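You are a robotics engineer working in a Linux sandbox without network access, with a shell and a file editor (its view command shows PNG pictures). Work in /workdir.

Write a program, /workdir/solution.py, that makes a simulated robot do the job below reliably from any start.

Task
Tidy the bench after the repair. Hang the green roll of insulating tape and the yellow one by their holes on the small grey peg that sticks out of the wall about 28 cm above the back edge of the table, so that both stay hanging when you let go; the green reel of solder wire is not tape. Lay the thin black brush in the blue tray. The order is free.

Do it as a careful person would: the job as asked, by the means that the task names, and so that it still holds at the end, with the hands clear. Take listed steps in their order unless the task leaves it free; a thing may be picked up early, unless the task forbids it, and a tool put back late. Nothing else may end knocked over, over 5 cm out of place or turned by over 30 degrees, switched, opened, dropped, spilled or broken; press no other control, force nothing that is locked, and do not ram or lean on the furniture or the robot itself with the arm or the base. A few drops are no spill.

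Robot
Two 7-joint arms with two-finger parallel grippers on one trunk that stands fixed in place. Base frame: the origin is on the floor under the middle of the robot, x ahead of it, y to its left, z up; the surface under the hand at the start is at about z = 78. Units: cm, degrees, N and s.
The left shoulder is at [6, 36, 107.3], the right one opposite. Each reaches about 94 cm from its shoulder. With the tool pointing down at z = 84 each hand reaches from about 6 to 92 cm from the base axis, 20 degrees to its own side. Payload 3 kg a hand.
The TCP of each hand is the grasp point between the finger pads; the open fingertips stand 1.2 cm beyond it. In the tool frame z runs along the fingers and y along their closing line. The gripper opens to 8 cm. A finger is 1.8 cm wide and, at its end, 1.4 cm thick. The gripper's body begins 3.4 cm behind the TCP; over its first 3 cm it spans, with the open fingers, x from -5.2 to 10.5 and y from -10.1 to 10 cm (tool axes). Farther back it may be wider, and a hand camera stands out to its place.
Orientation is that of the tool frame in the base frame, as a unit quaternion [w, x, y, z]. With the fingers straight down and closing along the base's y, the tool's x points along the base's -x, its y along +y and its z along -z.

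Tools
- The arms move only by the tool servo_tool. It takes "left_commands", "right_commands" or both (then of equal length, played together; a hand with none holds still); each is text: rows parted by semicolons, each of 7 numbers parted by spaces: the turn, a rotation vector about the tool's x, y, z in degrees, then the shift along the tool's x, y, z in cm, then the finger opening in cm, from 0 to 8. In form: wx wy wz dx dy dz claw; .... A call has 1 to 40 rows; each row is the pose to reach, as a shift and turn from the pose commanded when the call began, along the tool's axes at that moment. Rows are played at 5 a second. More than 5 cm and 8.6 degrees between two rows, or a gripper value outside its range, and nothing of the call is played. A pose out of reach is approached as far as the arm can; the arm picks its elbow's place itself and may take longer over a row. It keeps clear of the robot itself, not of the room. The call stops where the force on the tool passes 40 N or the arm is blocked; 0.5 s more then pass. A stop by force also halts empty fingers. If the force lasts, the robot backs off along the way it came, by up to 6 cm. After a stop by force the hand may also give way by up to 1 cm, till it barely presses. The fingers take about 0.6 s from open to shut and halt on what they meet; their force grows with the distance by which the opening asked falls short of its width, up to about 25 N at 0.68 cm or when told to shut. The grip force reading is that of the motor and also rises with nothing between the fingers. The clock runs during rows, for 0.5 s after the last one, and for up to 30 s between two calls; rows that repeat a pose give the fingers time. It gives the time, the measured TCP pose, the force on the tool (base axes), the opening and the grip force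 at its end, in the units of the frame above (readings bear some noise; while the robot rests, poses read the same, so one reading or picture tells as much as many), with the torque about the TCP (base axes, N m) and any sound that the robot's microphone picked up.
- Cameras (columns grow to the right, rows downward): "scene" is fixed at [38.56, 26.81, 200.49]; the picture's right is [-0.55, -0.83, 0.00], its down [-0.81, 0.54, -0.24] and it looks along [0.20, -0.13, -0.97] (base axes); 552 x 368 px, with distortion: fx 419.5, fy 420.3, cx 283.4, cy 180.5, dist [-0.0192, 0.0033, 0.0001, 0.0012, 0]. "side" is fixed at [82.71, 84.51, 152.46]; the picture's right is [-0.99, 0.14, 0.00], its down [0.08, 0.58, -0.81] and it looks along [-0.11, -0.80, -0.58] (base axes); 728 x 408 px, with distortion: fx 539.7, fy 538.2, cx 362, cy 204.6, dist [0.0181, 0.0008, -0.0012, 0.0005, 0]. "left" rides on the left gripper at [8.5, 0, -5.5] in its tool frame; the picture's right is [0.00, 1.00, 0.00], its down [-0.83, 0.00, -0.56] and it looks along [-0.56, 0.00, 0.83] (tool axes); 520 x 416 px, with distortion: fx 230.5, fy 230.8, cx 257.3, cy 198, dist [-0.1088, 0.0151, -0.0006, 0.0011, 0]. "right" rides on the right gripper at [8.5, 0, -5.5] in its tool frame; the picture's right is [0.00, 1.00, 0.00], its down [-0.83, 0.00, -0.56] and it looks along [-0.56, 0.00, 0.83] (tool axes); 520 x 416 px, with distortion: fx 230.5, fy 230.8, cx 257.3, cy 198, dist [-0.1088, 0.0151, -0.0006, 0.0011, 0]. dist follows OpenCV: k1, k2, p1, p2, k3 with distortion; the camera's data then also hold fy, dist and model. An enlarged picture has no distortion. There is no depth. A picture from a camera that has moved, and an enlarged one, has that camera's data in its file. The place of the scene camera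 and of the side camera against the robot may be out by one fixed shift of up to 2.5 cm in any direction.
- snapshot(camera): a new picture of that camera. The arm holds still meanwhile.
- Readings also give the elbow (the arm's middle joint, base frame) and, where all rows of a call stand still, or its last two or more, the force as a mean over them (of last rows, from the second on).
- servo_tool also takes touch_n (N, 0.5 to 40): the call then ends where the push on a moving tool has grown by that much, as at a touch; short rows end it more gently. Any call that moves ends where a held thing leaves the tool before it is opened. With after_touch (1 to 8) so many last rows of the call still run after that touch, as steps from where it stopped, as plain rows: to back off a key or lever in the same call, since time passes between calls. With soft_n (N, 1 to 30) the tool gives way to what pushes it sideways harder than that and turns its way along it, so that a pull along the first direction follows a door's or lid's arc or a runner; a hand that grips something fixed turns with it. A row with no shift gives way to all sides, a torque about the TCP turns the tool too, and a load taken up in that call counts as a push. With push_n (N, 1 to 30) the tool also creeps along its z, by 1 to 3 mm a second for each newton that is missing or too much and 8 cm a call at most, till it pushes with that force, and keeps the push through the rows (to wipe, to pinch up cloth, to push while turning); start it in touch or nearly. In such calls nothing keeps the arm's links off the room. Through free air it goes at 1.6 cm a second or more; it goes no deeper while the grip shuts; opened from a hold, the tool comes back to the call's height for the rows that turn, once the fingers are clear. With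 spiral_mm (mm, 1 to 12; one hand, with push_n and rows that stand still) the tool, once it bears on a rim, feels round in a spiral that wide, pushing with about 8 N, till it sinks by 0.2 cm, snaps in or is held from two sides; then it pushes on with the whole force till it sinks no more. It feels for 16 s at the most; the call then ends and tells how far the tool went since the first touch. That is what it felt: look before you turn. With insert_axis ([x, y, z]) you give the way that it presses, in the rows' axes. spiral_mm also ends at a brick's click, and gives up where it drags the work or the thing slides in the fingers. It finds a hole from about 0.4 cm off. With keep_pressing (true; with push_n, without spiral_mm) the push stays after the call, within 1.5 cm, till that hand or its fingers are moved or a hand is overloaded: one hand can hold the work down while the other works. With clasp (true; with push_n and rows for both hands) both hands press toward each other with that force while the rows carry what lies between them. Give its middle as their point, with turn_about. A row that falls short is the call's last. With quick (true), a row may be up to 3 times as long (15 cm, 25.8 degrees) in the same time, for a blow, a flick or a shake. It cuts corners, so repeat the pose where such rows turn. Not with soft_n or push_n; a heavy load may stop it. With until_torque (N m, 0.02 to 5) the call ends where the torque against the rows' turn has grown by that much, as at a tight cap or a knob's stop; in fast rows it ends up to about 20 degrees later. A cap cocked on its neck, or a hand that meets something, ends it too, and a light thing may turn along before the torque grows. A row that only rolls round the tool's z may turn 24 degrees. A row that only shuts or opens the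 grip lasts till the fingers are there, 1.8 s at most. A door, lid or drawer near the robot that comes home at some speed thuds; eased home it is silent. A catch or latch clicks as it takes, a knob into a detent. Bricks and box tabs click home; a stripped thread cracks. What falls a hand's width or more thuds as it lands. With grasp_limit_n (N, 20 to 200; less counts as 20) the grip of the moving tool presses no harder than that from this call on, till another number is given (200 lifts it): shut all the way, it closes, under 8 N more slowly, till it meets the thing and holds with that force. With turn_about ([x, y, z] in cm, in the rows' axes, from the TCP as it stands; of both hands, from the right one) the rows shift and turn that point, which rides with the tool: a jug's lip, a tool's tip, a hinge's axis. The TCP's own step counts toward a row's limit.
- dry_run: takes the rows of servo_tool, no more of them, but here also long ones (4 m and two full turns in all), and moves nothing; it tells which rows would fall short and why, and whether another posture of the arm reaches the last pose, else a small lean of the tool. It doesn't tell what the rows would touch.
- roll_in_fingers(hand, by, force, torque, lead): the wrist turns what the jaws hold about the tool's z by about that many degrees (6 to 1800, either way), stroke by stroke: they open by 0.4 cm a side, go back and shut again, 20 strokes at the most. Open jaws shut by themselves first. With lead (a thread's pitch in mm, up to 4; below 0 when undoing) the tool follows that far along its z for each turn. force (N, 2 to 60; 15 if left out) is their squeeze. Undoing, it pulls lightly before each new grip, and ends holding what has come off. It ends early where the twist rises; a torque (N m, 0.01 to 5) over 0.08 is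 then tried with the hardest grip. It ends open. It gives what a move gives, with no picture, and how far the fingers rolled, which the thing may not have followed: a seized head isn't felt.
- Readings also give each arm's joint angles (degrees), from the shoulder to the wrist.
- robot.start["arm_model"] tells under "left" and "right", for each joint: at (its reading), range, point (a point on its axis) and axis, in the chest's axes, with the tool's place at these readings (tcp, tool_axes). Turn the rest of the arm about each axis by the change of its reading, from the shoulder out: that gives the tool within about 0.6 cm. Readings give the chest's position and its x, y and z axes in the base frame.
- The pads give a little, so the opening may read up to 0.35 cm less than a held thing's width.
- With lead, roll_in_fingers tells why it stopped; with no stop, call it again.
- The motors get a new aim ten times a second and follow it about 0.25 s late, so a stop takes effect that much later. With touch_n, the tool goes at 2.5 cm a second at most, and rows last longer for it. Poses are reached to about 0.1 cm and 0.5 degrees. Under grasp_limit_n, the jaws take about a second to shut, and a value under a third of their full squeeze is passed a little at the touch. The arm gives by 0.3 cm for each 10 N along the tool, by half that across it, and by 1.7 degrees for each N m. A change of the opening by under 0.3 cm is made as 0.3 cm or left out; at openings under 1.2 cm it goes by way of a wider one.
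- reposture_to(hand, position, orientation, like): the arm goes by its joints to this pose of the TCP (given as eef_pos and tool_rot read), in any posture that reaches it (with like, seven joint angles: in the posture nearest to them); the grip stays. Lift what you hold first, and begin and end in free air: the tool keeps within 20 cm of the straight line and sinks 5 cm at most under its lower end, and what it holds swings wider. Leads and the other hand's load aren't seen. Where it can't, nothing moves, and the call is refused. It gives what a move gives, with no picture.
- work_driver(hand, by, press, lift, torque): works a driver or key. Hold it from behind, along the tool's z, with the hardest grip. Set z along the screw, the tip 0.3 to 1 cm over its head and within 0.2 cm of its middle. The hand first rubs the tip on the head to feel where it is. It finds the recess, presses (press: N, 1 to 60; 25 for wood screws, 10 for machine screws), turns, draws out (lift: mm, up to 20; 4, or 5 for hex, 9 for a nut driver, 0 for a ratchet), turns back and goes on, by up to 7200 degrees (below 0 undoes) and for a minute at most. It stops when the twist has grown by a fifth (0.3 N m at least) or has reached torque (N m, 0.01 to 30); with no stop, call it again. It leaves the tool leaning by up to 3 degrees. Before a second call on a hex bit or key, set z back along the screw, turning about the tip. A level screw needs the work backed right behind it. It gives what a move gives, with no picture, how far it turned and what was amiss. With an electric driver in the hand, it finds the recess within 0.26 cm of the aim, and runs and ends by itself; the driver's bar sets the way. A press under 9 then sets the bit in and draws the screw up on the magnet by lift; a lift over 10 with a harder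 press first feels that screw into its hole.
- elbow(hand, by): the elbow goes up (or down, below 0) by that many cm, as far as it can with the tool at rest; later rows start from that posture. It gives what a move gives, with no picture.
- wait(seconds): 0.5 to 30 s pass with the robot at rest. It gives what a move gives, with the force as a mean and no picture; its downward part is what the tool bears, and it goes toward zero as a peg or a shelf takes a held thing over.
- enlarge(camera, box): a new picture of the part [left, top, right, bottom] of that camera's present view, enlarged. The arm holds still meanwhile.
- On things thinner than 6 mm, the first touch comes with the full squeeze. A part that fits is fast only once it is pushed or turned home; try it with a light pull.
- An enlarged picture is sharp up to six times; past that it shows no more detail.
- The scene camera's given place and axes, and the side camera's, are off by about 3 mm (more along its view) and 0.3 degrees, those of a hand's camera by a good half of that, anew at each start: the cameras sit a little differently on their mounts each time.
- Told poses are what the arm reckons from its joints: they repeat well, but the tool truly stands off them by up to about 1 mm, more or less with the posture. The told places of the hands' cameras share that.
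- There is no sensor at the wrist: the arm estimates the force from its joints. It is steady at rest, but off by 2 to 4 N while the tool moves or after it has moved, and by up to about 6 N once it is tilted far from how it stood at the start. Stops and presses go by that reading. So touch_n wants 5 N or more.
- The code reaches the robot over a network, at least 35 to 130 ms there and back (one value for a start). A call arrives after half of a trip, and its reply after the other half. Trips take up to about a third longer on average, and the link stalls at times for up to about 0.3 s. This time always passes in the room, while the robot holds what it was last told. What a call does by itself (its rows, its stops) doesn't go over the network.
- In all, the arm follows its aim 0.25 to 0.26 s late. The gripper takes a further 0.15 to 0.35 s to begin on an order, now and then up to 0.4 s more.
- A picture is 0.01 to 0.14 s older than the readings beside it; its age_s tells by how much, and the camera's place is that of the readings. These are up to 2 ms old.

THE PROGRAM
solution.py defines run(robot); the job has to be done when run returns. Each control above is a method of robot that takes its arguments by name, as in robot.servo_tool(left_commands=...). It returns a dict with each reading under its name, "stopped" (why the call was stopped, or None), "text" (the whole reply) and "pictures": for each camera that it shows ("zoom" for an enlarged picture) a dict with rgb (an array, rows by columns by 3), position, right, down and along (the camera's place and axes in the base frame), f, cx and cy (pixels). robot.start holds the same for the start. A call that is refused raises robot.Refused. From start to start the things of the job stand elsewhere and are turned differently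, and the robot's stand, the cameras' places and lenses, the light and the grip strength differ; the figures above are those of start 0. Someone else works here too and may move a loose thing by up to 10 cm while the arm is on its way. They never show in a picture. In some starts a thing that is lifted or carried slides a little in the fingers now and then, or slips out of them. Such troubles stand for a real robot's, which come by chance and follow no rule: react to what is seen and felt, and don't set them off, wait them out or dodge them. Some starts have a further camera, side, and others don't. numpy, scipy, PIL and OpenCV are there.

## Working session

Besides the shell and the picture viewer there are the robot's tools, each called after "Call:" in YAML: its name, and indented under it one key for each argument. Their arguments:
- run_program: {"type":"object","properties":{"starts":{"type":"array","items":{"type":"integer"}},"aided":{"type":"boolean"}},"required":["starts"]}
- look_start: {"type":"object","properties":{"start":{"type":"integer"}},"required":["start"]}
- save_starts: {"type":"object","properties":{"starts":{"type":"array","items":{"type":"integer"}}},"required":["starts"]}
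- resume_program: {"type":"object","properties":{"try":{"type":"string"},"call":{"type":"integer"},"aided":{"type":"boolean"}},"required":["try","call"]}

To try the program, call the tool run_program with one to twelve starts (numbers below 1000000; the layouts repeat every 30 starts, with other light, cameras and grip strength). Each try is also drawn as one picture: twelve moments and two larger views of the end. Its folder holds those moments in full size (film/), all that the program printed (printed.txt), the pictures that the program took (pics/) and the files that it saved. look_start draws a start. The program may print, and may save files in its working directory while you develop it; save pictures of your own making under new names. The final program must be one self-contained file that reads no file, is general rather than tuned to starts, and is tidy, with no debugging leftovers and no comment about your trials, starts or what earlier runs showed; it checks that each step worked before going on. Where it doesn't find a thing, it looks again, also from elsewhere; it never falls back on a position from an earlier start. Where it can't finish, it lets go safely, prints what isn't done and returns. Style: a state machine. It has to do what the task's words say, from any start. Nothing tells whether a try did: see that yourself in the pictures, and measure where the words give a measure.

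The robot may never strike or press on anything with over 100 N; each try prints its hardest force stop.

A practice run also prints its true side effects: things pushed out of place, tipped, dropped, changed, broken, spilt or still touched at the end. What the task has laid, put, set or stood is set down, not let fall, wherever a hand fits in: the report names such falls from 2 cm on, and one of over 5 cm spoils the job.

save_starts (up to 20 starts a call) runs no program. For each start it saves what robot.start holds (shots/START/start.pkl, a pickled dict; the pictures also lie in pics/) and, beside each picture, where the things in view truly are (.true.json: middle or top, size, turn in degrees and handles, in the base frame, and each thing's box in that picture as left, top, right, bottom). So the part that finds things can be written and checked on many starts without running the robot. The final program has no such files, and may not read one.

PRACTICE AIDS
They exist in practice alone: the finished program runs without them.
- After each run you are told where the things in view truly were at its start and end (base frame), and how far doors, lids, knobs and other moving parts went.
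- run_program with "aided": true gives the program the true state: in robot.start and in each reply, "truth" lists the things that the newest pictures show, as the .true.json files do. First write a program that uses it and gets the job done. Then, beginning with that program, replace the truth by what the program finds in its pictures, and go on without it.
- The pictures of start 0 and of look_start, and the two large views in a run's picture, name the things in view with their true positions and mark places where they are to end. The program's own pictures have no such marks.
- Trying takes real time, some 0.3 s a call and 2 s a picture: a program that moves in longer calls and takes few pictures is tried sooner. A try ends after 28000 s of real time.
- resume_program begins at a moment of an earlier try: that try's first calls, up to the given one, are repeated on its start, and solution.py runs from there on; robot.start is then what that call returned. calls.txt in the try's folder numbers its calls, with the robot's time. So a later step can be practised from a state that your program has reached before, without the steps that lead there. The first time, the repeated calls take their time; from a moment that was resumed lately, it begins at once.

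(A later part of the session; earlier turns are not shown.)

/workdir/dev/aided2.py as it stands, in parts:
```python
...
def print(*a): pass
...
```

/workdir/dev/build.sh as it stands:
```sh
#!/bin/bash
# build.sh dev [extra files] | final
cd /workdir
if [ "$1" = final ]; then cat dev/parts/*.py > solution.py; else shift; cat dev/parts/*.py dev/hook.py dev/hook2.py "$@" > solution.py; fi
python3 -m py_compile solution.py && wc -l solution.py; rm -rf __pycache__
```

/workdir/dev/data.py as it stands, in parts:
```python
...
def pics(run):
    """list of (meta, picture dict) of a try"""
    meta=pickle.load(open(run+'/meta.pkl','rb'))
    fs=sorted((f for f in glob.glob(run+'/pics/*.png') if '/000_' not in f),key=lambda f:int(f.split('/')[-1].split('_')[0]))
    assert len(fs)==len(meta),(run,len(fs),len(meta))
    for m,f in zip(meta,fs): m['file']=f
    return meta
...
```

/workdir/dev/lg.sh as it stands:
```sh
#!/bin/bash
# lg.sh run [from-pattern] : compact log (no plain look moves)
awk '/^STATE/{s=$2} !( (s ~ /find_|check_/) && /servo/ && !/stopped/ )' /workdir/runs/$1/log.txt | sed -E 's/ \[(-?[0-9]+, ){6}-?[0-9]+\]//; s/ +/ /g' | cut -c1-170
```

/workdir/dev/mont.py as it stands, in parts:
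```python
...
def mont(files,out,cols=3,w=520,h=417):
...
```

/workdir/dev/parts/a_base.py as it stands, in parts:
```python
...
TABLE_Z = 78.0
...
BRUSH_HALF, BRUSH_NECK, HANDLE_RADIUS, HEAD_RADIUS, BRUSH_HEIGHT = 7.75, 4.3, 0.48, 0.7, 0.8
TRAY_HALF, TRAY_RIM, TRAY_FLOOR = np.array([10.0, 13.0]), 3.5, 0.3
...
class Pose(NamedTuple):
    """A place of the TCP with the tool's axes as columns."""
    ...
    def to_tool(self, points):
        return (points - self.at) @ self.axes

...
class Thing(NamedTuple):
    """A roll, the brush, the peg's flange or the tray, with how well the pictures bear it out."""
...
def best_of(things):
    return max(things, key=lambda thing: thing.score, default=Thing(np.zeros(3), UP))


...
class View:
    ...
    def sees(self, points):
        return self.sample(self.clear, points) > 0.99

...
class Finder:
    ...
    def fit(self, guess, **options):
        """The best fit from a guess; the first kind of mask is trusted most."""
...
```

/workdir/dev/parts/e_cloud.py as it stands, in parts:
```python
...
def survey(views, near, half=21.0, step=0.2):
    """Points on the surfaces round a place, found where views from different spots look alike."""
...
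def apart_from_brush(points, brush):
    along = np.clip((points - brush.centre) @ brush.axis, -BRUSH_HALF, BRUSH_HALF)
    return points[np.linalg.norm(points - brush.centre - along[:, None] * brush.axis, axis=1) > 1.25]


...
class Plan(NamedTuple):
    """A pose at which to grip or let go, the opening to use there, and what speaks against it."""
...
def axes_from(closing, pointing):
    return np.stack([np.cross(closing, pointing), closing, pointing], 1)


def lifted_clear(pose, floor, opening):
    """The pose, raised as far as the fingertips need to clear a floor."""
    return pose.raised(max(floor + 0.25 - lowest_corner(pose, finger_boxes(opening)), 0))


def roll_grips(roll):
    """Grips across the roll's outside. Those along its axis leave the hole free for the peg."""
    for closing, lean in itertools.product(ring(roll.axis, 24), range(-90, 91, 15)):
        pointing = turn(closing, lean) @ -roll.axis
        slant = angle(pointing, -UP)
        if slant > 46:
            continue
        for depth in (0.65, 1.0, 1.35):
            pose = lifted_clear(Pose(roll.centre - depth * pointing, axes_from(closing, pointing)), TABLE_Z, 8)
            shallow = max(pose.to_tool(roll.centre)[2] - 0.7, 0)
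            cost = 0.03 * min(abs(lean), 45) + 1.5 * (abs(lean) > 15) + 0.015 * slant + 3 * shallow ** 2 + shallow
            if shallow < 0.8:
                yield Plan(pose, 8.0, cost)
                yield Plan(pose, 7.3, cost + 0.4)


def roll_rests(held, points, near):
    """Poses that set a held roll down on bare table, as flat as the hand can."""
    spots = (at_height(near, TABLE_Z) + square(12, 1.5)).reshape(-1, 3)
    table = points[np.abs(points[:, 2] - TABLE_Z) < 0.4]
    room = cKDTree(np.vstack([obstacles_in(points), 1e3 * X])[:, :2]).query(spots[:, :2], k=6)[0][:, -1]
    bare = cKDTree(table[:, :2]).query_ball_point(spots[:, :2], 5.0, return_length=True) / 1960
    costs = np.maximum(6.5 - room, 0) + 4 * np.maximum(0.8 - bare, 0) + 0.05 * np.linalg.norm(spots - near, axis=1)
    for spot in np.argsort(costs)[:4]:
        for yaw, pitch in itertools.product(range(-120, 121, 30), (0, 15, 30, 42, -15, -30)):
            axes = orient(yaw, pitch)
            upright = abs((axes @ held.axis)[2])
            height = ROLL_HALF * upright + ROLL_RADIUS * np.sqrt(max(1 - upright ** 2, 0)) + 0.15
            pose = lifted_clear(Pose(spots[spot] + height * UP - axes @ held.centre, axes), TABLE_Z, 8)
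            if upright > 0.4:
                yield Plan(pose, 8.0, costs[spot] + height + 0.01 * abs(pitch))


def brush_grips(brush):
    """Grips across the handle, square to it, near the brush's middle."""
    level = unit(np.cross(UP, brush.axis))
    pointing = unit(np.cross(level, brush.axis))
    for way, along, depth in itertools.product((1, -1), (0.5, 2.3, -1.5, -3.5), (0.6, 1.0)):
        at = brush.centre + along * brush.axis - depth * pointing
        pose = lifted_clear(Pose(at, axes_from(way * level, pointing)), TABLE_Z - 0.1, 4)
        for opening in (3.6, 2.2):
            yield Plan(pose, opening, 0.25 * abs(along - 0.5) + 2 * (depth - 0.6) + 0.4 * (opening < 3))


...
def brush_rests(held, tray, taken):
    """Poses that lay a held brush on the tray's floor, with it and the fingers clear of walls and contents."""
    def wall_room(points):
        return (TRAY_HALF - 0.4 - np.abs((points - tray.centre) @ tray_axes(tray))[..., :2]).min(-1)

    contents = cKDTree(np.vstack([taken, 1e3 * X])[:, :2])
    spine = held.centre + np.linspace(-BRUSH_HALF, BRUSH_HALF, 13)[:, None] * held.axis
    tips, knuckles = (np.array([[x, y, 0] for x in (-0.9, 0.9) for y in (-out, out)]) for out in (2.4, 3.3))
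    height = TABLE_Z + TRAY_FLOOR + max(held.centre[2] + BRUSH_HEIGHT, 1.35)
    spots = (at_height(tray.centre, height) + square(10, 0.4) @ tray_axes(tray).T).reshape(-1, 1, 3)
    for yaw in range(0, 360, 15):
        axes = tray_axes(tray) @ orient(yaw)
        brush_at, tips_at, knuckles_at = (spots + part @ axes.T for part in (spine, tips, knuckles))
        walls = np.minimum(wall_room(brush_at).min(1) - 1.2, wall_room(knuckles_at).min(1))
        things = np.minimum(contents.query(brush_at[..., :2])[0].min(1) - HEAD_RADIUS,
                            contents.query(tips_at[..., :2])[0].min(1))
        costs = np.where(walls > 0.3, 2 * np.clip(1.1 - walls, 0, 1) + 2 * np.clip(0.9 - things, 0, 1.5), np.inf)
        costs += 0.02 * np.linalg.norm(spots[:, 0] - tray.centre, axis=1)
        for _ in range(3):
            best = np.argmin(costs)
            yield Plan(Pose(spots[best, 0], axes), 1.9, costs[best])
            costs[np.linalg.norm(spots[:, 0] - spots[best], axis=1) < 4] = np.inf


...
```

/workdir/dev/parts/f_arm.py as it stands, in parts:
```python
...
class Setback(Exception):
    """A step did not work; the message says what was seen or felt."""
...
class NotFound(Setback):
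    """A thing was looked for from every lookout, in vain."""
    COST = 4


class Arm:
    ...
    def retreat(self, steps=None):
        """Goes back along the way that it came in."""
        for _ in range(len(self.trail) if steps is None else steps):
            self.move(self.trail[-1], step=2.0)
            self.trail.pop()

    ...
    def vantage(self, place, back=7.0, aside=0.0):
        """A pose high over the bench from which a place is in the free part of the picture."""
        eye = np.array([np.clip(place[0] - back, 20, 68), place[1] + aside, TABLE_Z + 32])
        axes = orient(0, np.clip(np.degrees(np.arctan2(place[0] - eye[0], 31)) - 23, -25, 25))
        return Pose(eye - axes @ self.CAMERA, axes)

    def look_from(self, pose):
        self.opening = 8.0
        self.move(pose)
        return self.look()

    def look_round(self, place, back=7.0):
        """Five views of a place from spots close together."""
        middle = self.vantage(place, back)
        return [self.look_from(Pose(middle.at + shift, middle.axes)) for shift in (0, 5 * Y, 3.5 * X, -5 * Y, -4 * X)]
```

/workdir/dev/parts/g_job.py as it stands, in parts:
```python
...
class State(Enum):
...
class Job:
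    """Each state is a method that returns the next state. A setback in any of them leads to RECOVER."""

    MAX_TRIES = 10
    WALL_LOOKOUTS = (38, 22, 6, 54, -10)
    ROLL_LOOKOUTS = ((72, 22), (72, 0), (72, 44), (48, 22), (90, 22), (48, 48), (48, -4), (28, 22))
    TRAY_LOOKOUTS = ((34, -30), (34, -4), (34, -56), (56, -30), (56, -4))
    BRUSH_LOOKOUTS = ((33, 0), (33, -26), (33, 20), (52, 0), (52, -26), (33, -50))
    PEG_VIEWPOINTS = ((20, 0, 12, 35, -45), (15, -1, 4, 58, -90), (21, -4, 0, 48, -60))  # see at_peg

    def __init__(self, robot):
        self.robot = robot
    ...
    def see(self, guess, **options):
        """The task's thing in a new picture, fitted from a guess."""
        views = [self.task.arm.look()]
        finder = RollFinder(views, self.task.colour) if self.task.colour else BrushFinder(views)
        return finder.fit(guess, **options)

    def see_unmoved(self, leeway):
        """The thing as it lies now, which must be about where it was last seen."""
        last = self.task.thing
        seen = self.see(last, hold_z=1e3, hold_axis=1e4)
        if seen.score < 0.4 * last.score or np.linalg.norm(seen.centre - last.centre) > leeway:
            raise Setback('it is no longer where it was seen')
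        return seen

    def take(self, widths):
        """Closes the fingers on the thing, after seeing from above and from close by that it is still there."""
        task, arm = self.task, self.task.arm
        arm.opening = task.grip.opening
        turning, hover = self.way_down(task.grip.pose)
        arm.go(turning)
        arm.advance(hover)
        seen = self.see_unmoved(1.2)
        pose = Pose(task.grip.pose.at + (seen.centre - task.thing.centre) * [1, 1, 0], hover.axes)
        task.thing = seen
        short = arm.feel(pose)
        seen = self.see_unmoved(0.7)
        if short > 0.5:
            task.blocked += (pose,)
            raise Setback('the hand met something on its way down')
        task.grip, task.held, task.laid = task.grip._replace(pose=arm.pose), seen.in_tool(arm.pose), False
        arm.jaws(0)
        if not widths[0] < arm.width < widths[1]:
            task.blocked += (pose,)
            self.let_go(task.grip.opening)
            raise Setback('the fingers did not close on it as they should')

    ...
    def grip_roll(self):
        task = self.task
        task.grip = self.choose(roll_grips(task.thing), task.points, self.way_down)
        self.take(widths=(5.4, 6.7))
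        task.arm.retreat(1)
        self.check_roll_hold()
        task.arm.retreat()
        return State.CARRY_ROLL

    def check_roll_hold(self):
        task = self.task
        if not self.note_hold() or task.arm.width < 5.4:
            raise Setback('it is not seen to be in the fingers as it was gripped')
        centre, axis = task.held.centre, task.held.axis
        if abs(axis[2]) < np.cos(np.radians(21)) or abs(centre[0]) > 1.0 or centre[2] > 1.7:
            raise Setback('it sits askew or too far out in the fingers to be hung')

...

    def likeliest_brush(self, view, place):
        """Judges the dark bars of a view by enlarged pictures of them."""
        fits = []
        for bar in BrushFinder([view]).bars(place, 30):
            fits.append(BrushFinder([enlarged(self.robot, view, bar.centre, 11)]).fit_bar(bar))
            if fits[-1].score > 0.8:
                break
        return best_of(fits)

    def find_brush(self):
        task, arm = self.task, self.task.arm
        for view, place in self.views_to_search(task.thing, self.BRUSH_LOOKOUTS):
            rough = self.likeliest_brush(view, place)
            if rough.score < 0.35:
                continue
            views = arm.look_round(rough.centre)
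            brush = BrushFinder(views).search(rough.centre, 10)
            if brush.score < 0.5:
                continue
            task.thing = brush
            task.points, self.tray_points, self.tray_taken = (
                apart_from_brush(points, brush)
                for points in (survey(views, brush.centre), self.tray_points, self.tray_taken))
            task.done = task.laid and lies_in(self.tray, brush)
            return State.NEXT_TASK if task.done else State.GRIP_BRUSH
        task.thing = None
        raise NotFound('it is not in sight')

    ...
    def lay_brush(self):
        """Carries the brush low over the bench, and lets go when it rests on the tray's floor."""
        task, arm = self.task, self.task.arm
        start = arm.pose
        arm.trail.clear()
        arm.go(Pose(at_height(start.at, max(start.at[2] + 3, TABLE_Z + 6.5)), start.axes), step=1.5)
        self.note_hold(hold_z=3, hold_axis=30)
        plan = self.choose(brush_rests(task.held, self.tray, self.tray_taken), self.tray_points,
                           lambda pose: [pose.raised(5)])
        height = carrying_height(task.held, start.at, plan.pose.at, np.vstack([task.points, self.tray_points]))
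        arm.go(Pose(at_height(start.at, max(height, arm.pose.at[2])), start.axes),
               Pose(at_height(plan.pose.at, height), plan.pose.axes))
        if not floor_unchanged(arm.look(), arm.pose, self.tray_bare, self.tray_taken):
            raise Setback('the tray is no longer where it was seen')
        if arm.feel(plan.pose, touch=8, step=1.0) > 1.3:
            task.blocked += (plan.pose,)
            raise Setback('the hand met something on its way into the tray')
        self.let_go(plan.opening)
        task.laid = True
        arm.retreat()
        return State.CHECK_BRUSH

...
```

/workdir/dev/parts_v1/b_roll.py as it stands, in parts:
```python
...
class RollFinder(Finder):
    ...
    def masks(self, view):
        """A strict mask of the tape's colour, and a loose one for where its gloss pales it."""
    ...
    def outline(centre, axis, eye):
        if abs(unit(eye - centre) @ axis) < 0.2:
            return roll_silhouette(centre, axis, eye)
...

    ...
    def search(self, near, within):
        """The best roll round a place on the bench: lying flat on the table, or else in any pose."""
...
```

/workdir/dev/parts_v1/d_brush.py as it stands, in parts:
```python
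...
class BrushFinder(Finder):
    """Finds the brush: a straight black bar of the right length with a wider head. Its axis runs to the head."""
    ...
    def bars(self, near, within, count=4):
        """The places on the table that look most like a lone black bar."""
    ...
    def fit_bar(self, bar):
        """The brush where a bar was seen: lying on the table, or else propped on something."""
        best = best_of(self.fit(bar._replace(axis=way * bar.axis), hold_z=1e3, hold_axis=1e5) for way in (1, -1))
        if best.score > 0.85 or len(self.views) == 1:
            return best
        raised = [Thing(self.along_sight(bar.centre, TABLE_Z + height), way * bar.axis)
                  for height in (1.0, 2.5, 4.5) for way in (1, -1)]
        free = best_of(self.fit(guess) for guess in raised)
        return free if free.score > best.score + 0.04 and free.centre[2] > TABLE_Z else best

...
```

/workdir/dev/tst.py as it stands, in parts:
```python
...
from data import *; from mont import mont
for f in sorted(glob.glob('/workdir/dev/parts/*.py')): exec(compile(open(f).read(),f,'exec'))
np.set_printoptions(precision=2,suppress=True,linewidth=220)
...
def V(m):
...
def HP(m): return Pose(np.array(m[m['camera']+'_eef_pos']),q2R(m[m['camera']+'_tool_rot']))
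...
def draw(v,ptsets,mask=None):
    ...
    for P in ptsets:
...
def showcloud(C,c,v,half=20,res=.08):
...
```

```bash
cd /workdir; cat dev/data.py; cat > /tmp/t1.py <<'EOF'
exec(open('/workdir/dev/tst.py').read())
ims=[]
for run,k in (('008_start4',-1),('008_start12',-1),('008_start8',-1)):
    M=[m for m in pics('/workdir/runs/'+run) if m['tag']=='find_brush' and m['name']=='snapshot']
    vs=[V(m) for m in M[-5:]]
    c=HP(M[-5]).at.copy(); c[2]=78.8
    F=BrushFinder(vs); b=F.search(c,10); print(run,b)
    for bar in F.bars(c,10)[:1]:
        for w in (1,-1): print('  flat',F.fit(bar._replace(axis=w*bar.axis),hold_z=1e3,hold_axis=1e5))
    P=apart_from_brush(survey(vs,b.centre),b)
    ims+=showcloud(P,b.centre,vs[0])
    ims.append(draw(vs[0],[F.outline(b.centre,b.axis,vs[0].eye)],F.masks(vs[0])[0]))
mont(ims,'/workdir/view/m.png',3,450,400)
EOF
python3 /tmp/t1.py
```

```text
import pickle,glob,json,cv2,numpy as np
def pics(run):
    """list of (meta, picture dict) of a try"""
    meta=pickle.load(open(run+'/meta.pkl','rb'))
    fs=sorted((f for f in glob.glob(run+'/pics/*.png') if '/000_' not in f),key=lambda f:int(f.split('/')[-1].split('_')[0]))
    assert len(fs)==len(meta),(run,len(fs),len(meta))
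    for m,f in zip(meta,fs): m['file']=f
    return meta
def load(f):
    d=json.load(open(f[:-4]+'.json')); d['rgb']=np.ascontiguousarray(cv2.imread(f)[...,::-1]); return d
def tagged(run,tag): return [m for m in pics(run) if m['tag']==tag]
008_start4 Thing(centre=array([20.95, 11.96, 78.8 ]), axis=array([0.12, 0.99, 0.  ]), score=np.float64(0.9864219307164952))
  flat Thing(centre=array([20.95, 11.96, 78.8 ]), axis=array([0.12, 0.99, 0.  ]), score=np.float64(0.9864219307164952))
  flat Thing(centre=array([20.95, 12.03, 78.8 ]), axis=array([-0.13, -0.99,  0.  ]), score=np.float64(0.6794528037786609))
008_start12 Thing(centre=array([24.21,  3.12, 78.8 ]), axis=array([-0.46,  0.89,  0.  ]), score=np.float64(0.9854072775446927))
  flat Thing(centre=array([24.21,  3.12, 78.8 ]), axis=array([-0.46,  0.89,  0.  ]), score=np.float64(0.9854072775446927))
  flat Thing(centre=array([24.14,  3.09, 78.8 ]), axis=array([ 0.45, -0.89, -0.  ]), score=np.float64(0.7836906757055216))
008_start8 Thing(centre=array([28.6 ,  0.59, 78.29]), axis=array([-0.76,  0.64,  0.  ]), score=np.float64(0.7554279473323333))
  flat Thing(centre=array([28.52,  0.5 , 78.8 ]), axis=array([-0.77,  0.63,  0.  ]), score=np.float64(0.6455304387839798))
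  flat Thing(centre=array([28.52,  0.52, 78.8 ]), axis=array([ 0.76, -0.66, -0.  ]), score=np.float64(0.6783276788788767))
```

View /workdir/view/m.png

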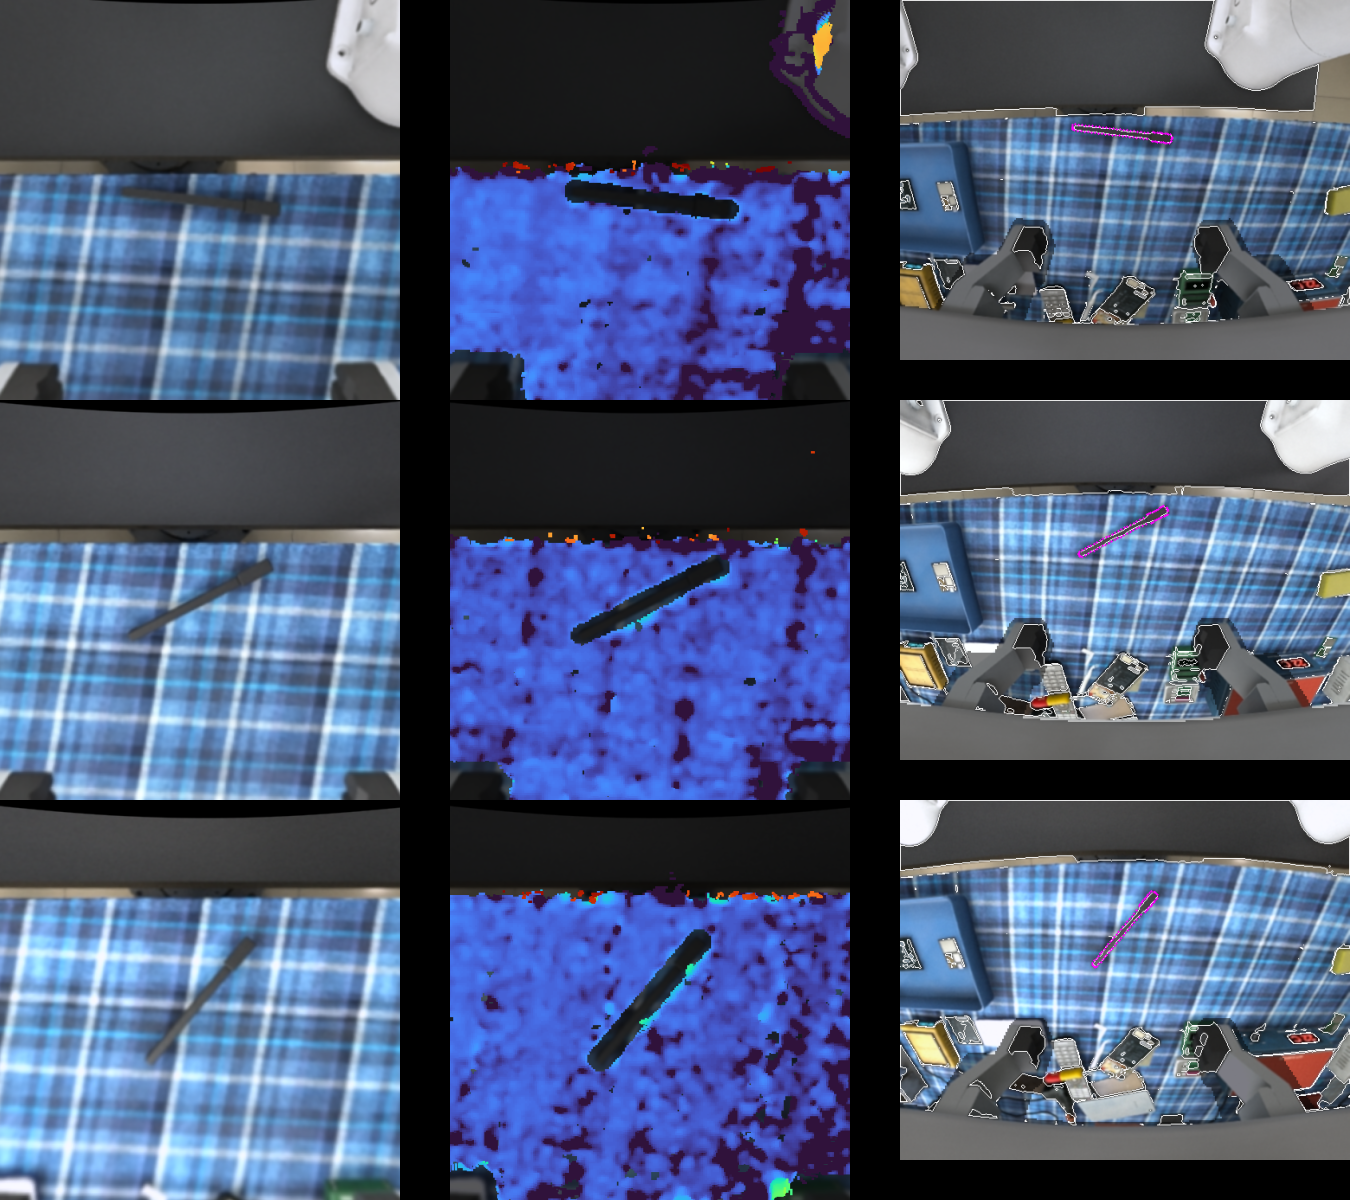

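```bash
cd /workdir; cat > dev/ed.py <<'EOF'
P='/workdir/dev/parts/'
A,B,C,D,E,F,G=(P+n+'.py' for n in ('a_base','b_roll','c_peg','d_brush','e_cloud','f_arm','g_job'))
def sub(f, a, b):
    s=open(f).read(); assert s.count(a)==1, (f,s.count(a),a); open(f,'w').write(s.replace(a,b))
def between(f, a, b, new):
    s=open(f).read(); i=s.index(a); j=s.index(b,i); open(f,'w').write(s[:i]+new+s[j:])
EOF
python3 - <<'EOF'
exec(open('/workdir/dev/ed.py').read())
between(E,"    sure = first.sees(table)","    points = (table + drift",'''    sure = first.sees(table) & (best > 0.45) & (best > rival + 0.12)
    without_specks = cv2.filterSpeckles(np.int16(np.where(sure, 10 * z, 0)), 0, 50, 4)[0]
    sure = (without_specks > 0) & (np.abs(z - ndimage.median_filter(z, 7)) < 0.5)
''')
EOF
cat > /tmp/t1.py <<'EOF'
exec(open('/workdir/dev/tst.py').read())
ims=[]
for run,tag in (('008_start4','find_brush'),('008_start8','find_brush'),('008_start8','find_tray'),('008_start15','find_roll')):
    M=[m for m in pics('/workdir/runs/'+run) if m['tag']==tag and m['name']=='snapshot']
    if tag=='find_roll': M=M[:18]
    vs=[V(m) for m in M[-5:]]
    c=HP(M[-5]).at.copy(); c[2]=78.8
    P=survey(vs,c)
    ims+=showcloud(P,c,vs[0])
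mont(ims,'/workdir/view/m.png',4,400,400)
EOF
python3 /tmp/t1.py
```

```text
(no output)
```

View /workdir/view/m.png

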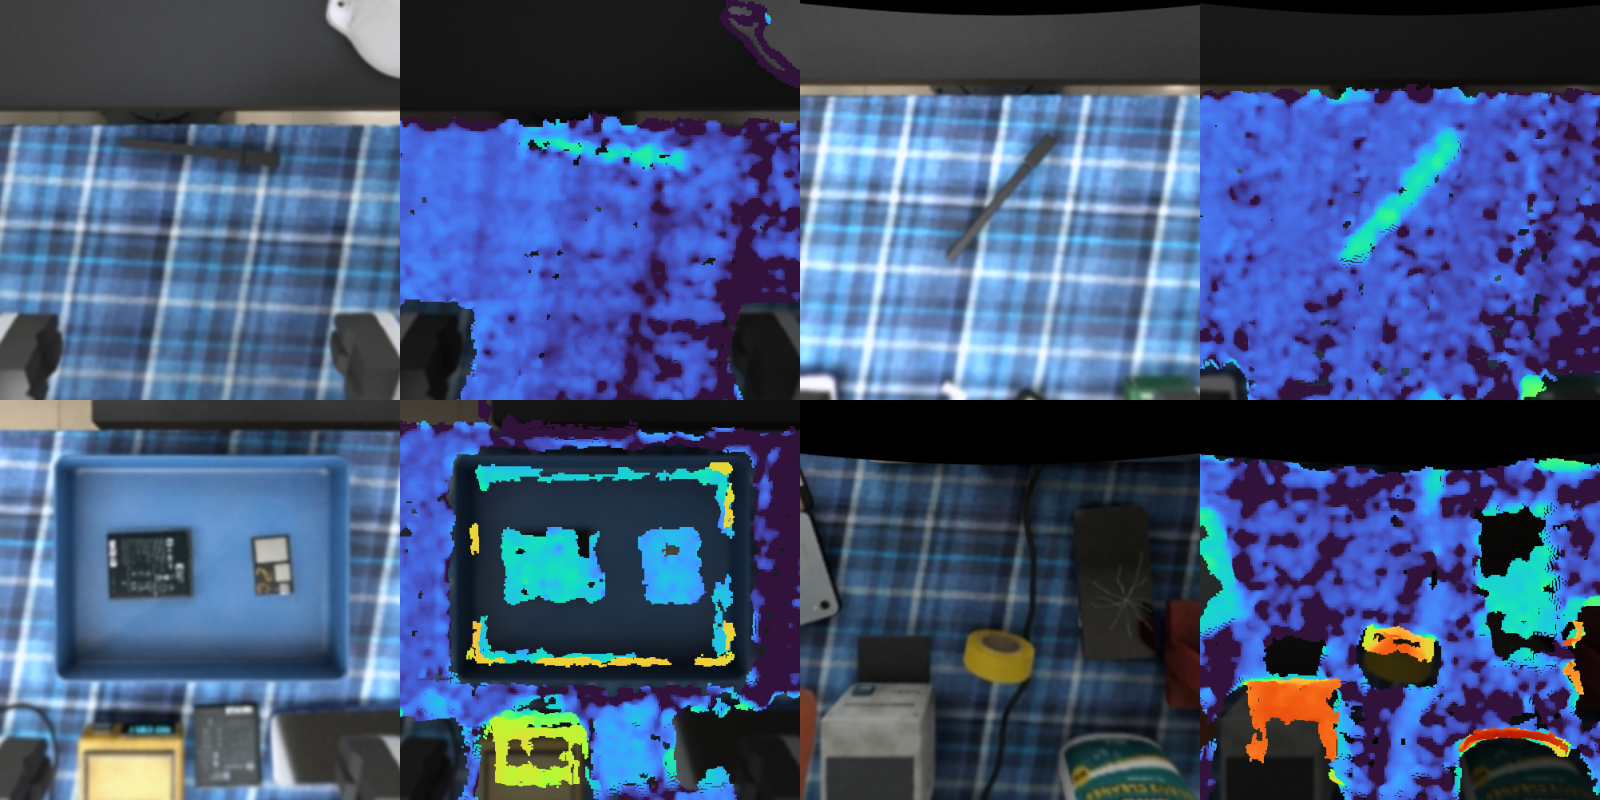

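```bash
cd /workdir; python3 - <<'EOF'
exec(open('/workdir/dev/ed.py').read())
# deeper roll grips
between(E,"        for depth in (0.65, 1.0, 1.35):","def roll_rests",'''        for depth in (0.1, 0.6, 1.0, 1.35):
            pose = lifted_clear(Pose(roll.centre - depth * pointing, axes_from(closing, pointing)), TABLE_Z, 8)
            shallow = pose.to_tool(roll.centre)[2] - 0.55
            cost = 0.03 * min(abs(lean), 45) + 1.5 * (abs(lean) > 15) + 0.015 * slant
            cost += shallow + 3 * max(shallow, 0) ** 2
            if shallow < 0.9:
                yield Plan(pose, 8.0, cost)
                yield Plan(pose, 7.3, cost + 0.4)


''')
sub(E,"floor + 0.25 - lowest_corner","floor + 0.2 - lowest_corner")
sub(E,"TABLE_Z - 0.1, 4)","TABLE_Z, 4)")
sub(E,"    height = TABLE_Z + TRAY_FLOOR + max(held.centre[2] + BRUSH_HEIGHT, 1.35)\n","    height = TABLE_Z + TRAY_FLOOR + 1.35\n")
sub(G,"touch=8, step=1.0) > 1.3:","touch=8, step=1.0) > 1.8:")
sub(D,"free.centre[2] > TABLE_Z else best","free.centre[2] > TABLE_Z + BRUSH_HEIGHT else best")
# hold checks
sub(G,'''        task.arm.retreat(1)
        self.check_roll_hold()
''','''        task.arm.retreat(1)
        self.check_roll_hold(1.3)
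''')
sub(G,'''        self.check_roll_hold()
        return State.HANG_ROLL''','''        self.check_roll_hold(2.3)
        return State.HANG_ROLL''')
sub(G,'''    def check_roll_hold(self):
''','''    def check_roll_hold(self, depth):
        """The roll must sit square in the fingers, with its middle no further than `depth` beyond the TCP."""
''')
sub(G,"np.cos(np.radians(21)) or abs(centre[0]) > 1.0 or centre[2] > 1.7:","np.cos(np.radians(24)) or abs(centre[0]) > 1.2 or centre[2] > depth:")
sub(G,"MAX_TRIES = 10","MAX_TRIES = 20")
sub(F,"COST = 4","COST = 7")
# brush: along-axis shift is not well seen from close by
between(G,"    def see_unmoved(","    def take(",'''    def see_unmoved(self, leeway):
        """The thing as it lies now, which must be about where it was last seen."""
        last = self.task.thing
        seen = self.see(last, hold_z=1e3, hold_axis=1e4)
        shift = seen.centre - last.centre
        if not self.task.colour:  # the brush's ends may be out of sight, so a shift along it counts for less
            shift -= 0.75 * (shift @ last.axis) * last.axis
        if seen.score < 0.4 * last.score or np.linalg.norm(shift) > leeway:
            raise Setback('it is no longer where it was seen')
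        return seen._replace(centre=last.centre + shift)

''')
# look_round ends in the middle so that an enlarged picture can follow
between(F,"    def look_round(","        return [self.look_from(Pose(middle",'''    def look_round(self, place, back=7.0):
        """Five views of a place from spots close together. The first is from the middle, where the hand ends."""
        middle = self.vantage(place, back)
''')
sub(F,"        return [self.look_from(Pose(middle.at + shift, middle.axes)) for shift in (0, 5 * Y, 3.5 * X, -5 * Y, -4 * X)]",
"""        shifts = -4 * X, -5 * Y, 3.5 * X, 5 * Y, 0
        return [self.look_from(Pose(middle.at + shift, middle.axes)) for shift in shifts][::-1]""")
sub(G,'''            brush = BrushFinder(views).search(rough.centre, 10)
''','''            brush = BrushFinder(views).search(rough.centre, 10)
            if brush.score < 0.85:
                brush = best_of([brush, self.likeliest_brush(views[0], rough.centre, 10)])
''')
sub(G,"def likeliest_brush(self, view, place):","def likeliest_brush(self, view, place, within):")
sub(G,".bars(place, 30):",".bars(place, within):")
sub(G,"self.likeliest_brush(view, place)","self.likeliest_brush(view, place, 30)")
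EOF
dev/build.sh dev; sed -n 84,92p runs/008_start15/calls.txt | cut -c1-100
```

```text
1422 solution.py
84 96.0 s servo_tool
85 97.6 s servo_tool
86 98.9 s servo_tool
87 100.0 s servo_tool
88 101.3 s servo_tool
89 103.5 s servo_tool
90 103.5 s snapshot
91 104.8 s servo_tool
92 104.9 s snapshot
```

```bash
cd /workdir; cat > dev/pre_yellow.py <<'EOF'

_job_init = Job.__init__
def _init(self, robot):
    _job_init(self, robot)
    self.peg = Thing(np.array([104.7, PEG_Y, 106.05]), -X, 1.0)
    self.tasks[0].done = True
    self.tasks[2].done = True
    self.left.posture = [0, -23, 3, 114, 1, 89, 3]; self.right.posture = [21, 7, 5, 94, 0, 79, 26]
Job.__init__ = _init
EOF
echo "PEG_Y = 25.0" > /tmp/py.py; dev/build.sh dev /tmp/py.py dev/pre_yellow.py
```

```text
1432 solution.py
```

Call:
resume_program:
  try: "runs/008_start15"
  call: 88
  aided: true

```text
start 15: the program ran to its end; ended at 376 s after 237 calls; force stops 3, the hardest at 40 N; side effects: none; picture: runs/009_start15/film.png
truly, at the start (base frame, cm): insulating tape middle [74.5, 16.5, 78.9], turned -90.0 degrees; tape peg top [101.0, 25.0, 106.5], turned -90.0 degrees; insulating tape middle [66.5, 16.0, 78.9], turned -90.0 degrees; anti-static brush middle [33.0, -11.6, 78.7], turned 31.0 degrees; parts tray top [32.0, -37.0, 78.3], turned 0.0 degrees; heating plate middle [56.0, 33.5, 81.5], turned -90.0 degrees; heating plate dial middle [48.6, 27.3, 81.1], turned to 0.0 degrees (shut 0.0, open 270.0); remote last key middle [52.7, -13.0, 79.7], slid to -0.0 (shut 0.0, open 0.1); remote number nine key middle [53.8, -12.8, 79.7], slid to -0.0 (shut 0.0, open 0.1); remote number zero key middle [52.5, -11.4, 79.7], slid to -0.0 (shut 0.0, open 0.1); yellow and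 red screwdriver middle [58.8, -9.3, 80.8], turned -75.0 degrees; remote number six key middle [54.9, -12.7, 79.7], slid to -0.0 (shut 0.0, open 0.1); remote number eight key middle [53.6, -11.2, 79.7], slid to -0.0 (shut 0.0, open 0.1); remote number five key middle [54.7, -11.1, 79.7], slid to -0.0 (shut 0.0, open 0.1); remote list key middle [52.3, -9.8, 79.7], slid to -0.0 (shut 0.0, open 0.1); remote number seven key middle [53.4, -9.6, 79.7], slid to -0.0 (shut 0.0, open 0.1)
truly, at the end (base frame, cm): insulating tape middle [103.0, 25.0, 104.6], turned -15.0 degrees; tape peg top [101.0, 25.0, 106.5], turned -90.0 degrees; insulating tape middle [100.7, 25.0, 104.8], turned 154.0 degrees; anti-static brush middle [33.0, -11.6, 78.7], turned 31.0 degrees; parts tray top [32.0, -37.0, 78.3], turned 0.0 degrees; ultrasonic bath lid middle [57.6, 65.0, 90.1], turned to -0.0 degrees (shut 0.0, open 105.0); heating plate middle [56.0, 33.5, 81.5], turned -90.0 degrees; charger start key middle [47.3, -46.3, 79.7], slid to -0.0 (shut 0.0, open 0.2); battery charger middle [53.5, -43.5, 79.9], turned -90.0 degrees; heating plate dial middle [48.6, 27.3, 81.1], turned to 0.0 degrees (shut 0.0, open 270.0); spare phone battery middle [50.0, -34.4, 78.2], turned -88.0 degrees; green circuit board middle [49.5, 50.5, 78.1], turned -10.0 degrees; soldering iron middle [62.4, -58.5, 82.1], turned 90.0 degrees; soldering iron lead middle [58.8, -52.6, 78.8]; polishing sponge middle [33.0, 45.0, 78.9]; spare phone battery middle [32.0, -42.0, 78.6], turned 2.0 degrees
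truly, parts that move: heating plate dial turns from 0 (shut) to 270 (open) degrees: 0 at the start, 0 to 0 on the way, 0 at the end; remote last key slides from 0 (shut) to 1 (open) mm: -0 at the start, -0 to -0 on the way, -0 at the end; remote number nine key slides from 0 (shut) to 1 (open) mm: -0 at the start, -0 to -0 on the way, -0 at the end; remote number zero key slides from 0 (shut) to 1 (open) mm: -0 at the start, -0 to -0 on the way, -0 at the end; remote number six key slides from 0 (shut) to 1 (open) mm: -0 at the start, -0 to -0 on the way, -0 at the end; remote number eight key slides from 0 (shut) to 1 (open) mm: -0 at the start, -0 to -0 on the way, -0 at the end; remote number five key slides from 0 (shut) to 1 (open) mm: -0 at the start, -0 to -0 on the way, -0 at the end; remote list key slides from 0 (shut) to 1 (open) mm: -0 at the start, -0 to -0 on the way, -0 at the end
Setback with the yellow roll: stopped in row 4 (left hand): the held thing left the tool.
Setback with the yellow roll: stopped in row 4 (left hand): the held thing left the tool.
Setback with the yellow roll: stopped in row 4 (left hand): the held thing left the tool.
Setback with the yellow roll: stopped in row 5 (left hand): the held thing left the tool.
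Setback with the yellow roll: it sits askew or too far out in the fingers to be hung.
Setback with the yellow roll: stopped in row 3 (left hand): the force on the tool passed its limit at 40 N (the readings are from after the stop).
Setback with the yellow roll: stopped in row 2 (left hand): the force on the tool passed its limit at 40 N (the readings are from after the stop).
Setback with the yellow roll: stopped in row 2 (left hand): the force on the tool passed its limit at 40 N (the readings are from after the stop).
Setback with the yellow roll: the hand met something as it put it down.
```

```bash
cd /workdir; ls runs | tail -3; dev/lg.sh 009_start15 | grep -v 'next_task' | sed -n '1,14p'; echo ...; dev/lg.sh 009_start15 | grep -v 'next_task' | sed -n '/askew/,$p' | head -90
```

```text
008_start4
008_start8
009_start15
 truth insu[101.3, 24.9, 104.8]/30/86 insu[80.5, 25.5, 81.1]/80/90 anti[33.0, -11.6, 78.7]/31/0 part[32.0, -37.0, 78.3]/0/None
STATE find_roll the yellow roll
 found [80.71 25.58 80.74] [ 0.98 -0.18 0.02] 0.93
STATE grip_roll the yellow roll
 plan [80.71 25.58 80.84] yaw -10 z [ 0.02 -0. -1. ] 8.0 cost 2.51
 #20 servo l 125.2 [76.11, 25.5, 95.79] w 7.95 F [0.1, 0.0, 0.1] 
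 #21 servo l 126.3 [80.5, 25.59, 89.89] w 7.95 F [0.4, -0.4, 0.1] 
 see [80.71 25.61 80.74] [ 0.98 -0.18 0.02] 0.99 tool [-0.08 0.01 9.15]
 #23 servo l 130.7 [80.73, 25.59, 80.8] w 7.95 F [0.5, -0.8, 0.6] 
 truth insu[80.4, 25.3, 81.1]/80/90
 truth insu[80.4, 25.2, 81.1]/80/90
 see [80.69 25.27 80.74] [ 0.98 -0.18 0.02] 0.94 tool [-0.02 -0.32 0.06]
 #25 servo l 132.6 [80.73, 25.6, 80.81] w 6.0 F [0.4, -0.6, 0.6] 
 truth insu[80.5, 25.6, 81.0]/79/90
...
!! SETBACK GRIP_ROLL it sits askew or too far out in the fingers to be hung
STATE recover the yellow roll
 #149 servo l 283.0 [80.92, 26.03, 89.92] w 5.98 F [0.8, -0.6, -1.1] 
 #150 servo l 284.6 [76.11, 26.08, 95.84] w 5.98 F [1.0, -0.3, -0.7] 
 truth insu[75.9, 26.1, 96.0]/77/90
STATE put_down the yellow roll
 #151 dry left hand would fall short: row 1, 2, 3 (row 1: the arm is stretched; short by 0.8 cm and 7.0 degrees; another posture of the arm reaches the last pose)
 truth insu[75.9, 26.0, 96.0]/77/90
 #152 dry left hand would fall short: row 1, 2 (row 1: the arm is stretched; short by 0.5 cm and 3.0 degrees; another posture of the arm reaches the last pose)
 plan [72.98 24.38 81.56] yaw 0 z [ 0.5 0. -0.87] 8.0 cost 4.09
 #154 servo l 286.9 [68.48, 24.34, 95.27] w 5.98 F [0.1, 0.0, -1.3] 
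 truth insu[68.2, 24.3, 95.3]/150/61
 #155 servo l 288.2 [70.0, 24.36, 86.75] w 5.98 F [-0.3, -0.3, -0.8] 
 truth insu[69.8, 24.3, 86.8]/150/61
 #156 servo l 289.7 [70.82, 24.32, 85.46] w 5.98 F [-1.0, 0.3, -0.5] stopped in row 3 (left hand): the force on the tool passed its limit at 40 N (the readings are from a
 truth insu[70.6, 24.3, 85.5]/150/62
!! SETBACK PUT_DOWN stopped in row 3 (left hand): the force on the tool passed its limit at 40 N (the readings are from after the stop)
STATE recover the yellow roll
 #157 servo l 290.5 [70.85, 24.34, 85.49] w 5.98 F [-0.5, 0.2, -1.0] stops so far: 1, the hardest at 40 N
 truth insu[70.6, 24.3, 85.6]/150/61
 #158 servo l 291.2 [69.95, 24.38, 86.68] w 5.98 F [-0.1, -0.4, 0.0] stops so far: 1, the hardest at 40 N
 truth insu[69.7, 24.3, 86.7]/150/61
 #159 servo l 292.8 [68.43, 24.35, 95.23] w 5.98 F [0.8, -0.5, -1.6] stops so far: 1, the hardest at 40 N
 truth insu[68.2, 24.3, 95.3]/150/61
STATE put_down the yellow roll
 #160 dry left hand would fall short: row 1, 2, 3 (row 1: the arm is stretched; short by 0.7 cm and 5.0 degrees; another posture of the arm reaches the last pose)
 #161 dry left hand would fall short: row 2 (row 2: the arm is stretched; short by 5.1 cm and 1.0 degrees; another posture of the arm reaches the last pose)
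 plan [72.98 24.38 81.56] yaw 0 z [ 0.5 0. -0.87] 8.0 cost 4.09
 #163 servo l 294.1 [68.52, 24.31, 95.41] w 5.98 F [1.2, 0.8, -2.2] stops so far: 1, the hardest at 40 N
 truth insu[68.3, 24.3, 95.5]/151/60
 #164 servo l 295.2 [70.04, 24.4, 86.78] w 5.98 F [-0.3, -0.7, -0.9] stops so far: 1, the hardest at 40 N
 truth insu[69.8, 24.4, 86.8]/150/61
 #165 servo l 296.6 [70.67, 24.35, 85.53] w 5.98 F [-0.1, 0.3, -1.4] stopped in row 2 (left hand): the force on the tool passed its limit at 40 N (the readings are from a
 truth insu[70.4, 24.3, 85.6]/149/61
!! SETBACK PUT_DOWN stopped in row 2 (left hand): the force on the tool passed its limit at 40 N (the readings are from after the stop)
STATE recover the yellow roll
 #166 servo l 297.4 [70.66, 24.37, 85.49] w 5.98 F [-0.3, -0.6, -1.5] stops so far: 2, the hardest at 40 N
 #167 servo l 298.1 [70.03, 24.43, 86.8] w 5.98 F [0.2, -0.6, -1.8] stops so far: 2, the hardest at 40 N
 truth insu[69.8, 24.4, 86.8]/151/60
 #168 servo l 299.7 [68.48, 24.31, 95.39] w 5.98 F [0.4, 0.2, -2.0] stops so far: 2, the hardest at 40 N
 truth insu[68.2, 24.3, 95.4]/150/61
STATE put_down the yellow roll
 #169 dry left hand would fall short: row 1, 2, 3 (row 1: the arm is stretched; short by 0.6 cm and 5.0 degrees; another posture of the arm reaches the last pose)
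 #170 dry left hand would fall short: row 2 (row 2: the arm is stretched; short by 5.2 cm and 1.0 degrees; another posture of the arm reaches the last pose)
 plan [72.98 24.38 81.56] yaw 0 z [ 0.5 0. -0.87] 8.0 cost 4.09
 #172 servo l 301.0 [68.55, 24.39, 95.34] w 5.98 F [0.0, 0.6, 0.6] stops so far: 2, the hardest at 40 N
 truth insu[68.3, 24.4, 95.4]/150/61
 #173 servo l 302.3 [70.03, 24.34, 86.76] w 5.98 F [-0.4, 0.5, -1.6] stops so far: 2, the hardest at 40 N
 truth insu[69.8, 24.3, 86.8]/150/61
 #174 servo l 303.8 [70.88, 24.25, 85.57] w 5.98 F [0.9, 0.1, -0.5] stopped in row 2 (left hand): the force on the tool passed its limit at 40 N (the readings are from af
 truth insu[70.6, 24.2, 85.6]/150/61
!! SETBACK PUT_DOWN stopped in row 2 (left hand): the force on the tool passed its limit at 40 N (the readings are from after the stop)
STATE recover the yellow roll
 #175 servo l 304.6 [70.86, 24.28, 85.56] w 5.98 F [-0.2, 0.8, -0.9] stops so far: 3, the hardest at 40 N
 truth insu[70.6, 24.3, 85.6]/150/61
 #176 servo l 305.4 [70.04, 24.36, 86.69] w 5.98 F [2.2, 0.1, -0.8] stops so far: 3, the hardest at 40 N
 truth insu[69.8, 24.3, 86.8]/150/61
 #177 servo l 306.9 [68.51, 24.41, 95.34] w 5.98 F [1.5, 1.0, -2.2] stops so far: 3, the hardest at 40 N
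 truth insu[68.3, 24.4, 95.4]/150/61
STATE put_down the yellow roll
 #178 dry left hand would fall short: row 1, 2, 3 (row 1: the arm is stretched; short by 0.6 cm and 5.0 degrees; another posture of the arm reaches the last pose)
 #179 dry left hand would fall short: row 2 (row 2: the arm is stretched; short by 5.1 cm and 1.0 degrees; another posture of the arm reaches the last pose)
 plan [72.98 24.38 81.56] yaw 0 z [ 0.5 0. -0.87] 8.0 cost 4.09
 #181 servo l 308.2 [68.51, 24.39, 95.37] w 5.98 F [0.9, 0.4, -1.5] stops so far: 3, the hardest at 40 N
 #182 servo l 309.5 [69.95, 24.34, 86.77] w 5.98 F [-0.4, -0.5, -0.8] stops so far: 3, the hardest at 40 N
 truth insu[69.7, 24.3, 86.8]/150/61
 #183 servo l 311.2 [70.82, 24.36, 85.49] w 5.98 F [0.9, -0.2, -0.4] stopped in row 3 (left hand): the force on the tool changed by as much as was asked; the commanded po
 truth insu[70.6, 24.3, 85.5]/149/61
!! SETBACK PUT_DOWN the hand met something as it put it down
STATE recover the yellow roll
 #184 servo l 312.1 [70.76, 24.3, 85.47] w 5.98 F [1.9, -0.1, 2.3] stops so far: 3, the hardest at 40 N
 truth insu[70.5, 24.3, 85.5]/150/61
 #185 servo l 312.8 [69.9, 24.39, 86.59] w 5.98 F [1.1, 0.2, -2.2] stops so far: 3, the hardest at 40 N
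 truth insu[69.7, 24.4, 86.7]/151/61
 #186 servo l 314.4 [68.5, 24.4, 95.45] w 5.98 F [1.2, 0.0, -1.5] stops so far: 3, the hardest at 40 N
 truth insu[68.3, 24.4, 95.5]/150/61
STATE put_down the yellow roll
 #187 dry left hand would fall short: row 1, 2, 3 (row 1: the arm is stretched; short by 0.7 cm and 5.0 degrees; another posture of the arm reaches the last pose)
 #188 dry left hand would fall short: row 2 (row 2: the arm is stretched; short by 5.2 cm and 1.0 degrees; another posture of the arm reaches the last pose)
 plan [74.48 21.38 81.56] yaw 0 z [ 0.5 0. -0.87] 8.0 cost 4.11
 #190 servo l 315.9 [70.08, 21.37, 95.28] w 5.98 F [-1.3, -0.9, -1.7] stops so far: 3, the hardest at 40 N
 truth insu[69.8, 21.4, 95.3]/150/61
 #191 servo l 317.2 [71.45, 21.43, 86.77] w 5.98 F [0.1, 0.6, -0.5] stops so far: 3, the hardest at 40 N
 truth insu[71.2, 21.4, 86.8]/150/61
 #192 servo l 320.2 [74.46, 21.33, 81.59] w 5.98 F [-0.5, 0.4, -0.1] stops so far: 3, the hardest at 40 N
 truth insu[74.2, 21.3, 81.6]/150/61
 #193 servo l 321.3 [74.46, 21.34, 81.59] w 7.98 F [-0.6, 0.6, -0.4] stops so far: 3, the hardest at 40 N
 truth insu[71.8, 21.4, 78.9]/161/0
 #194 servo l 322.5 [71.39, 21.37, 86.71] w 7.98 F [0.5, -0.6, -1.5] stops so far: 3, the hardest at 40 N
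 #195 servo l 324.1 [70.1, 21.31, 95.28] w 7.98 F [-0.3, -0.3, -0.9] stops so far: 3, the hardest at 40 N
```

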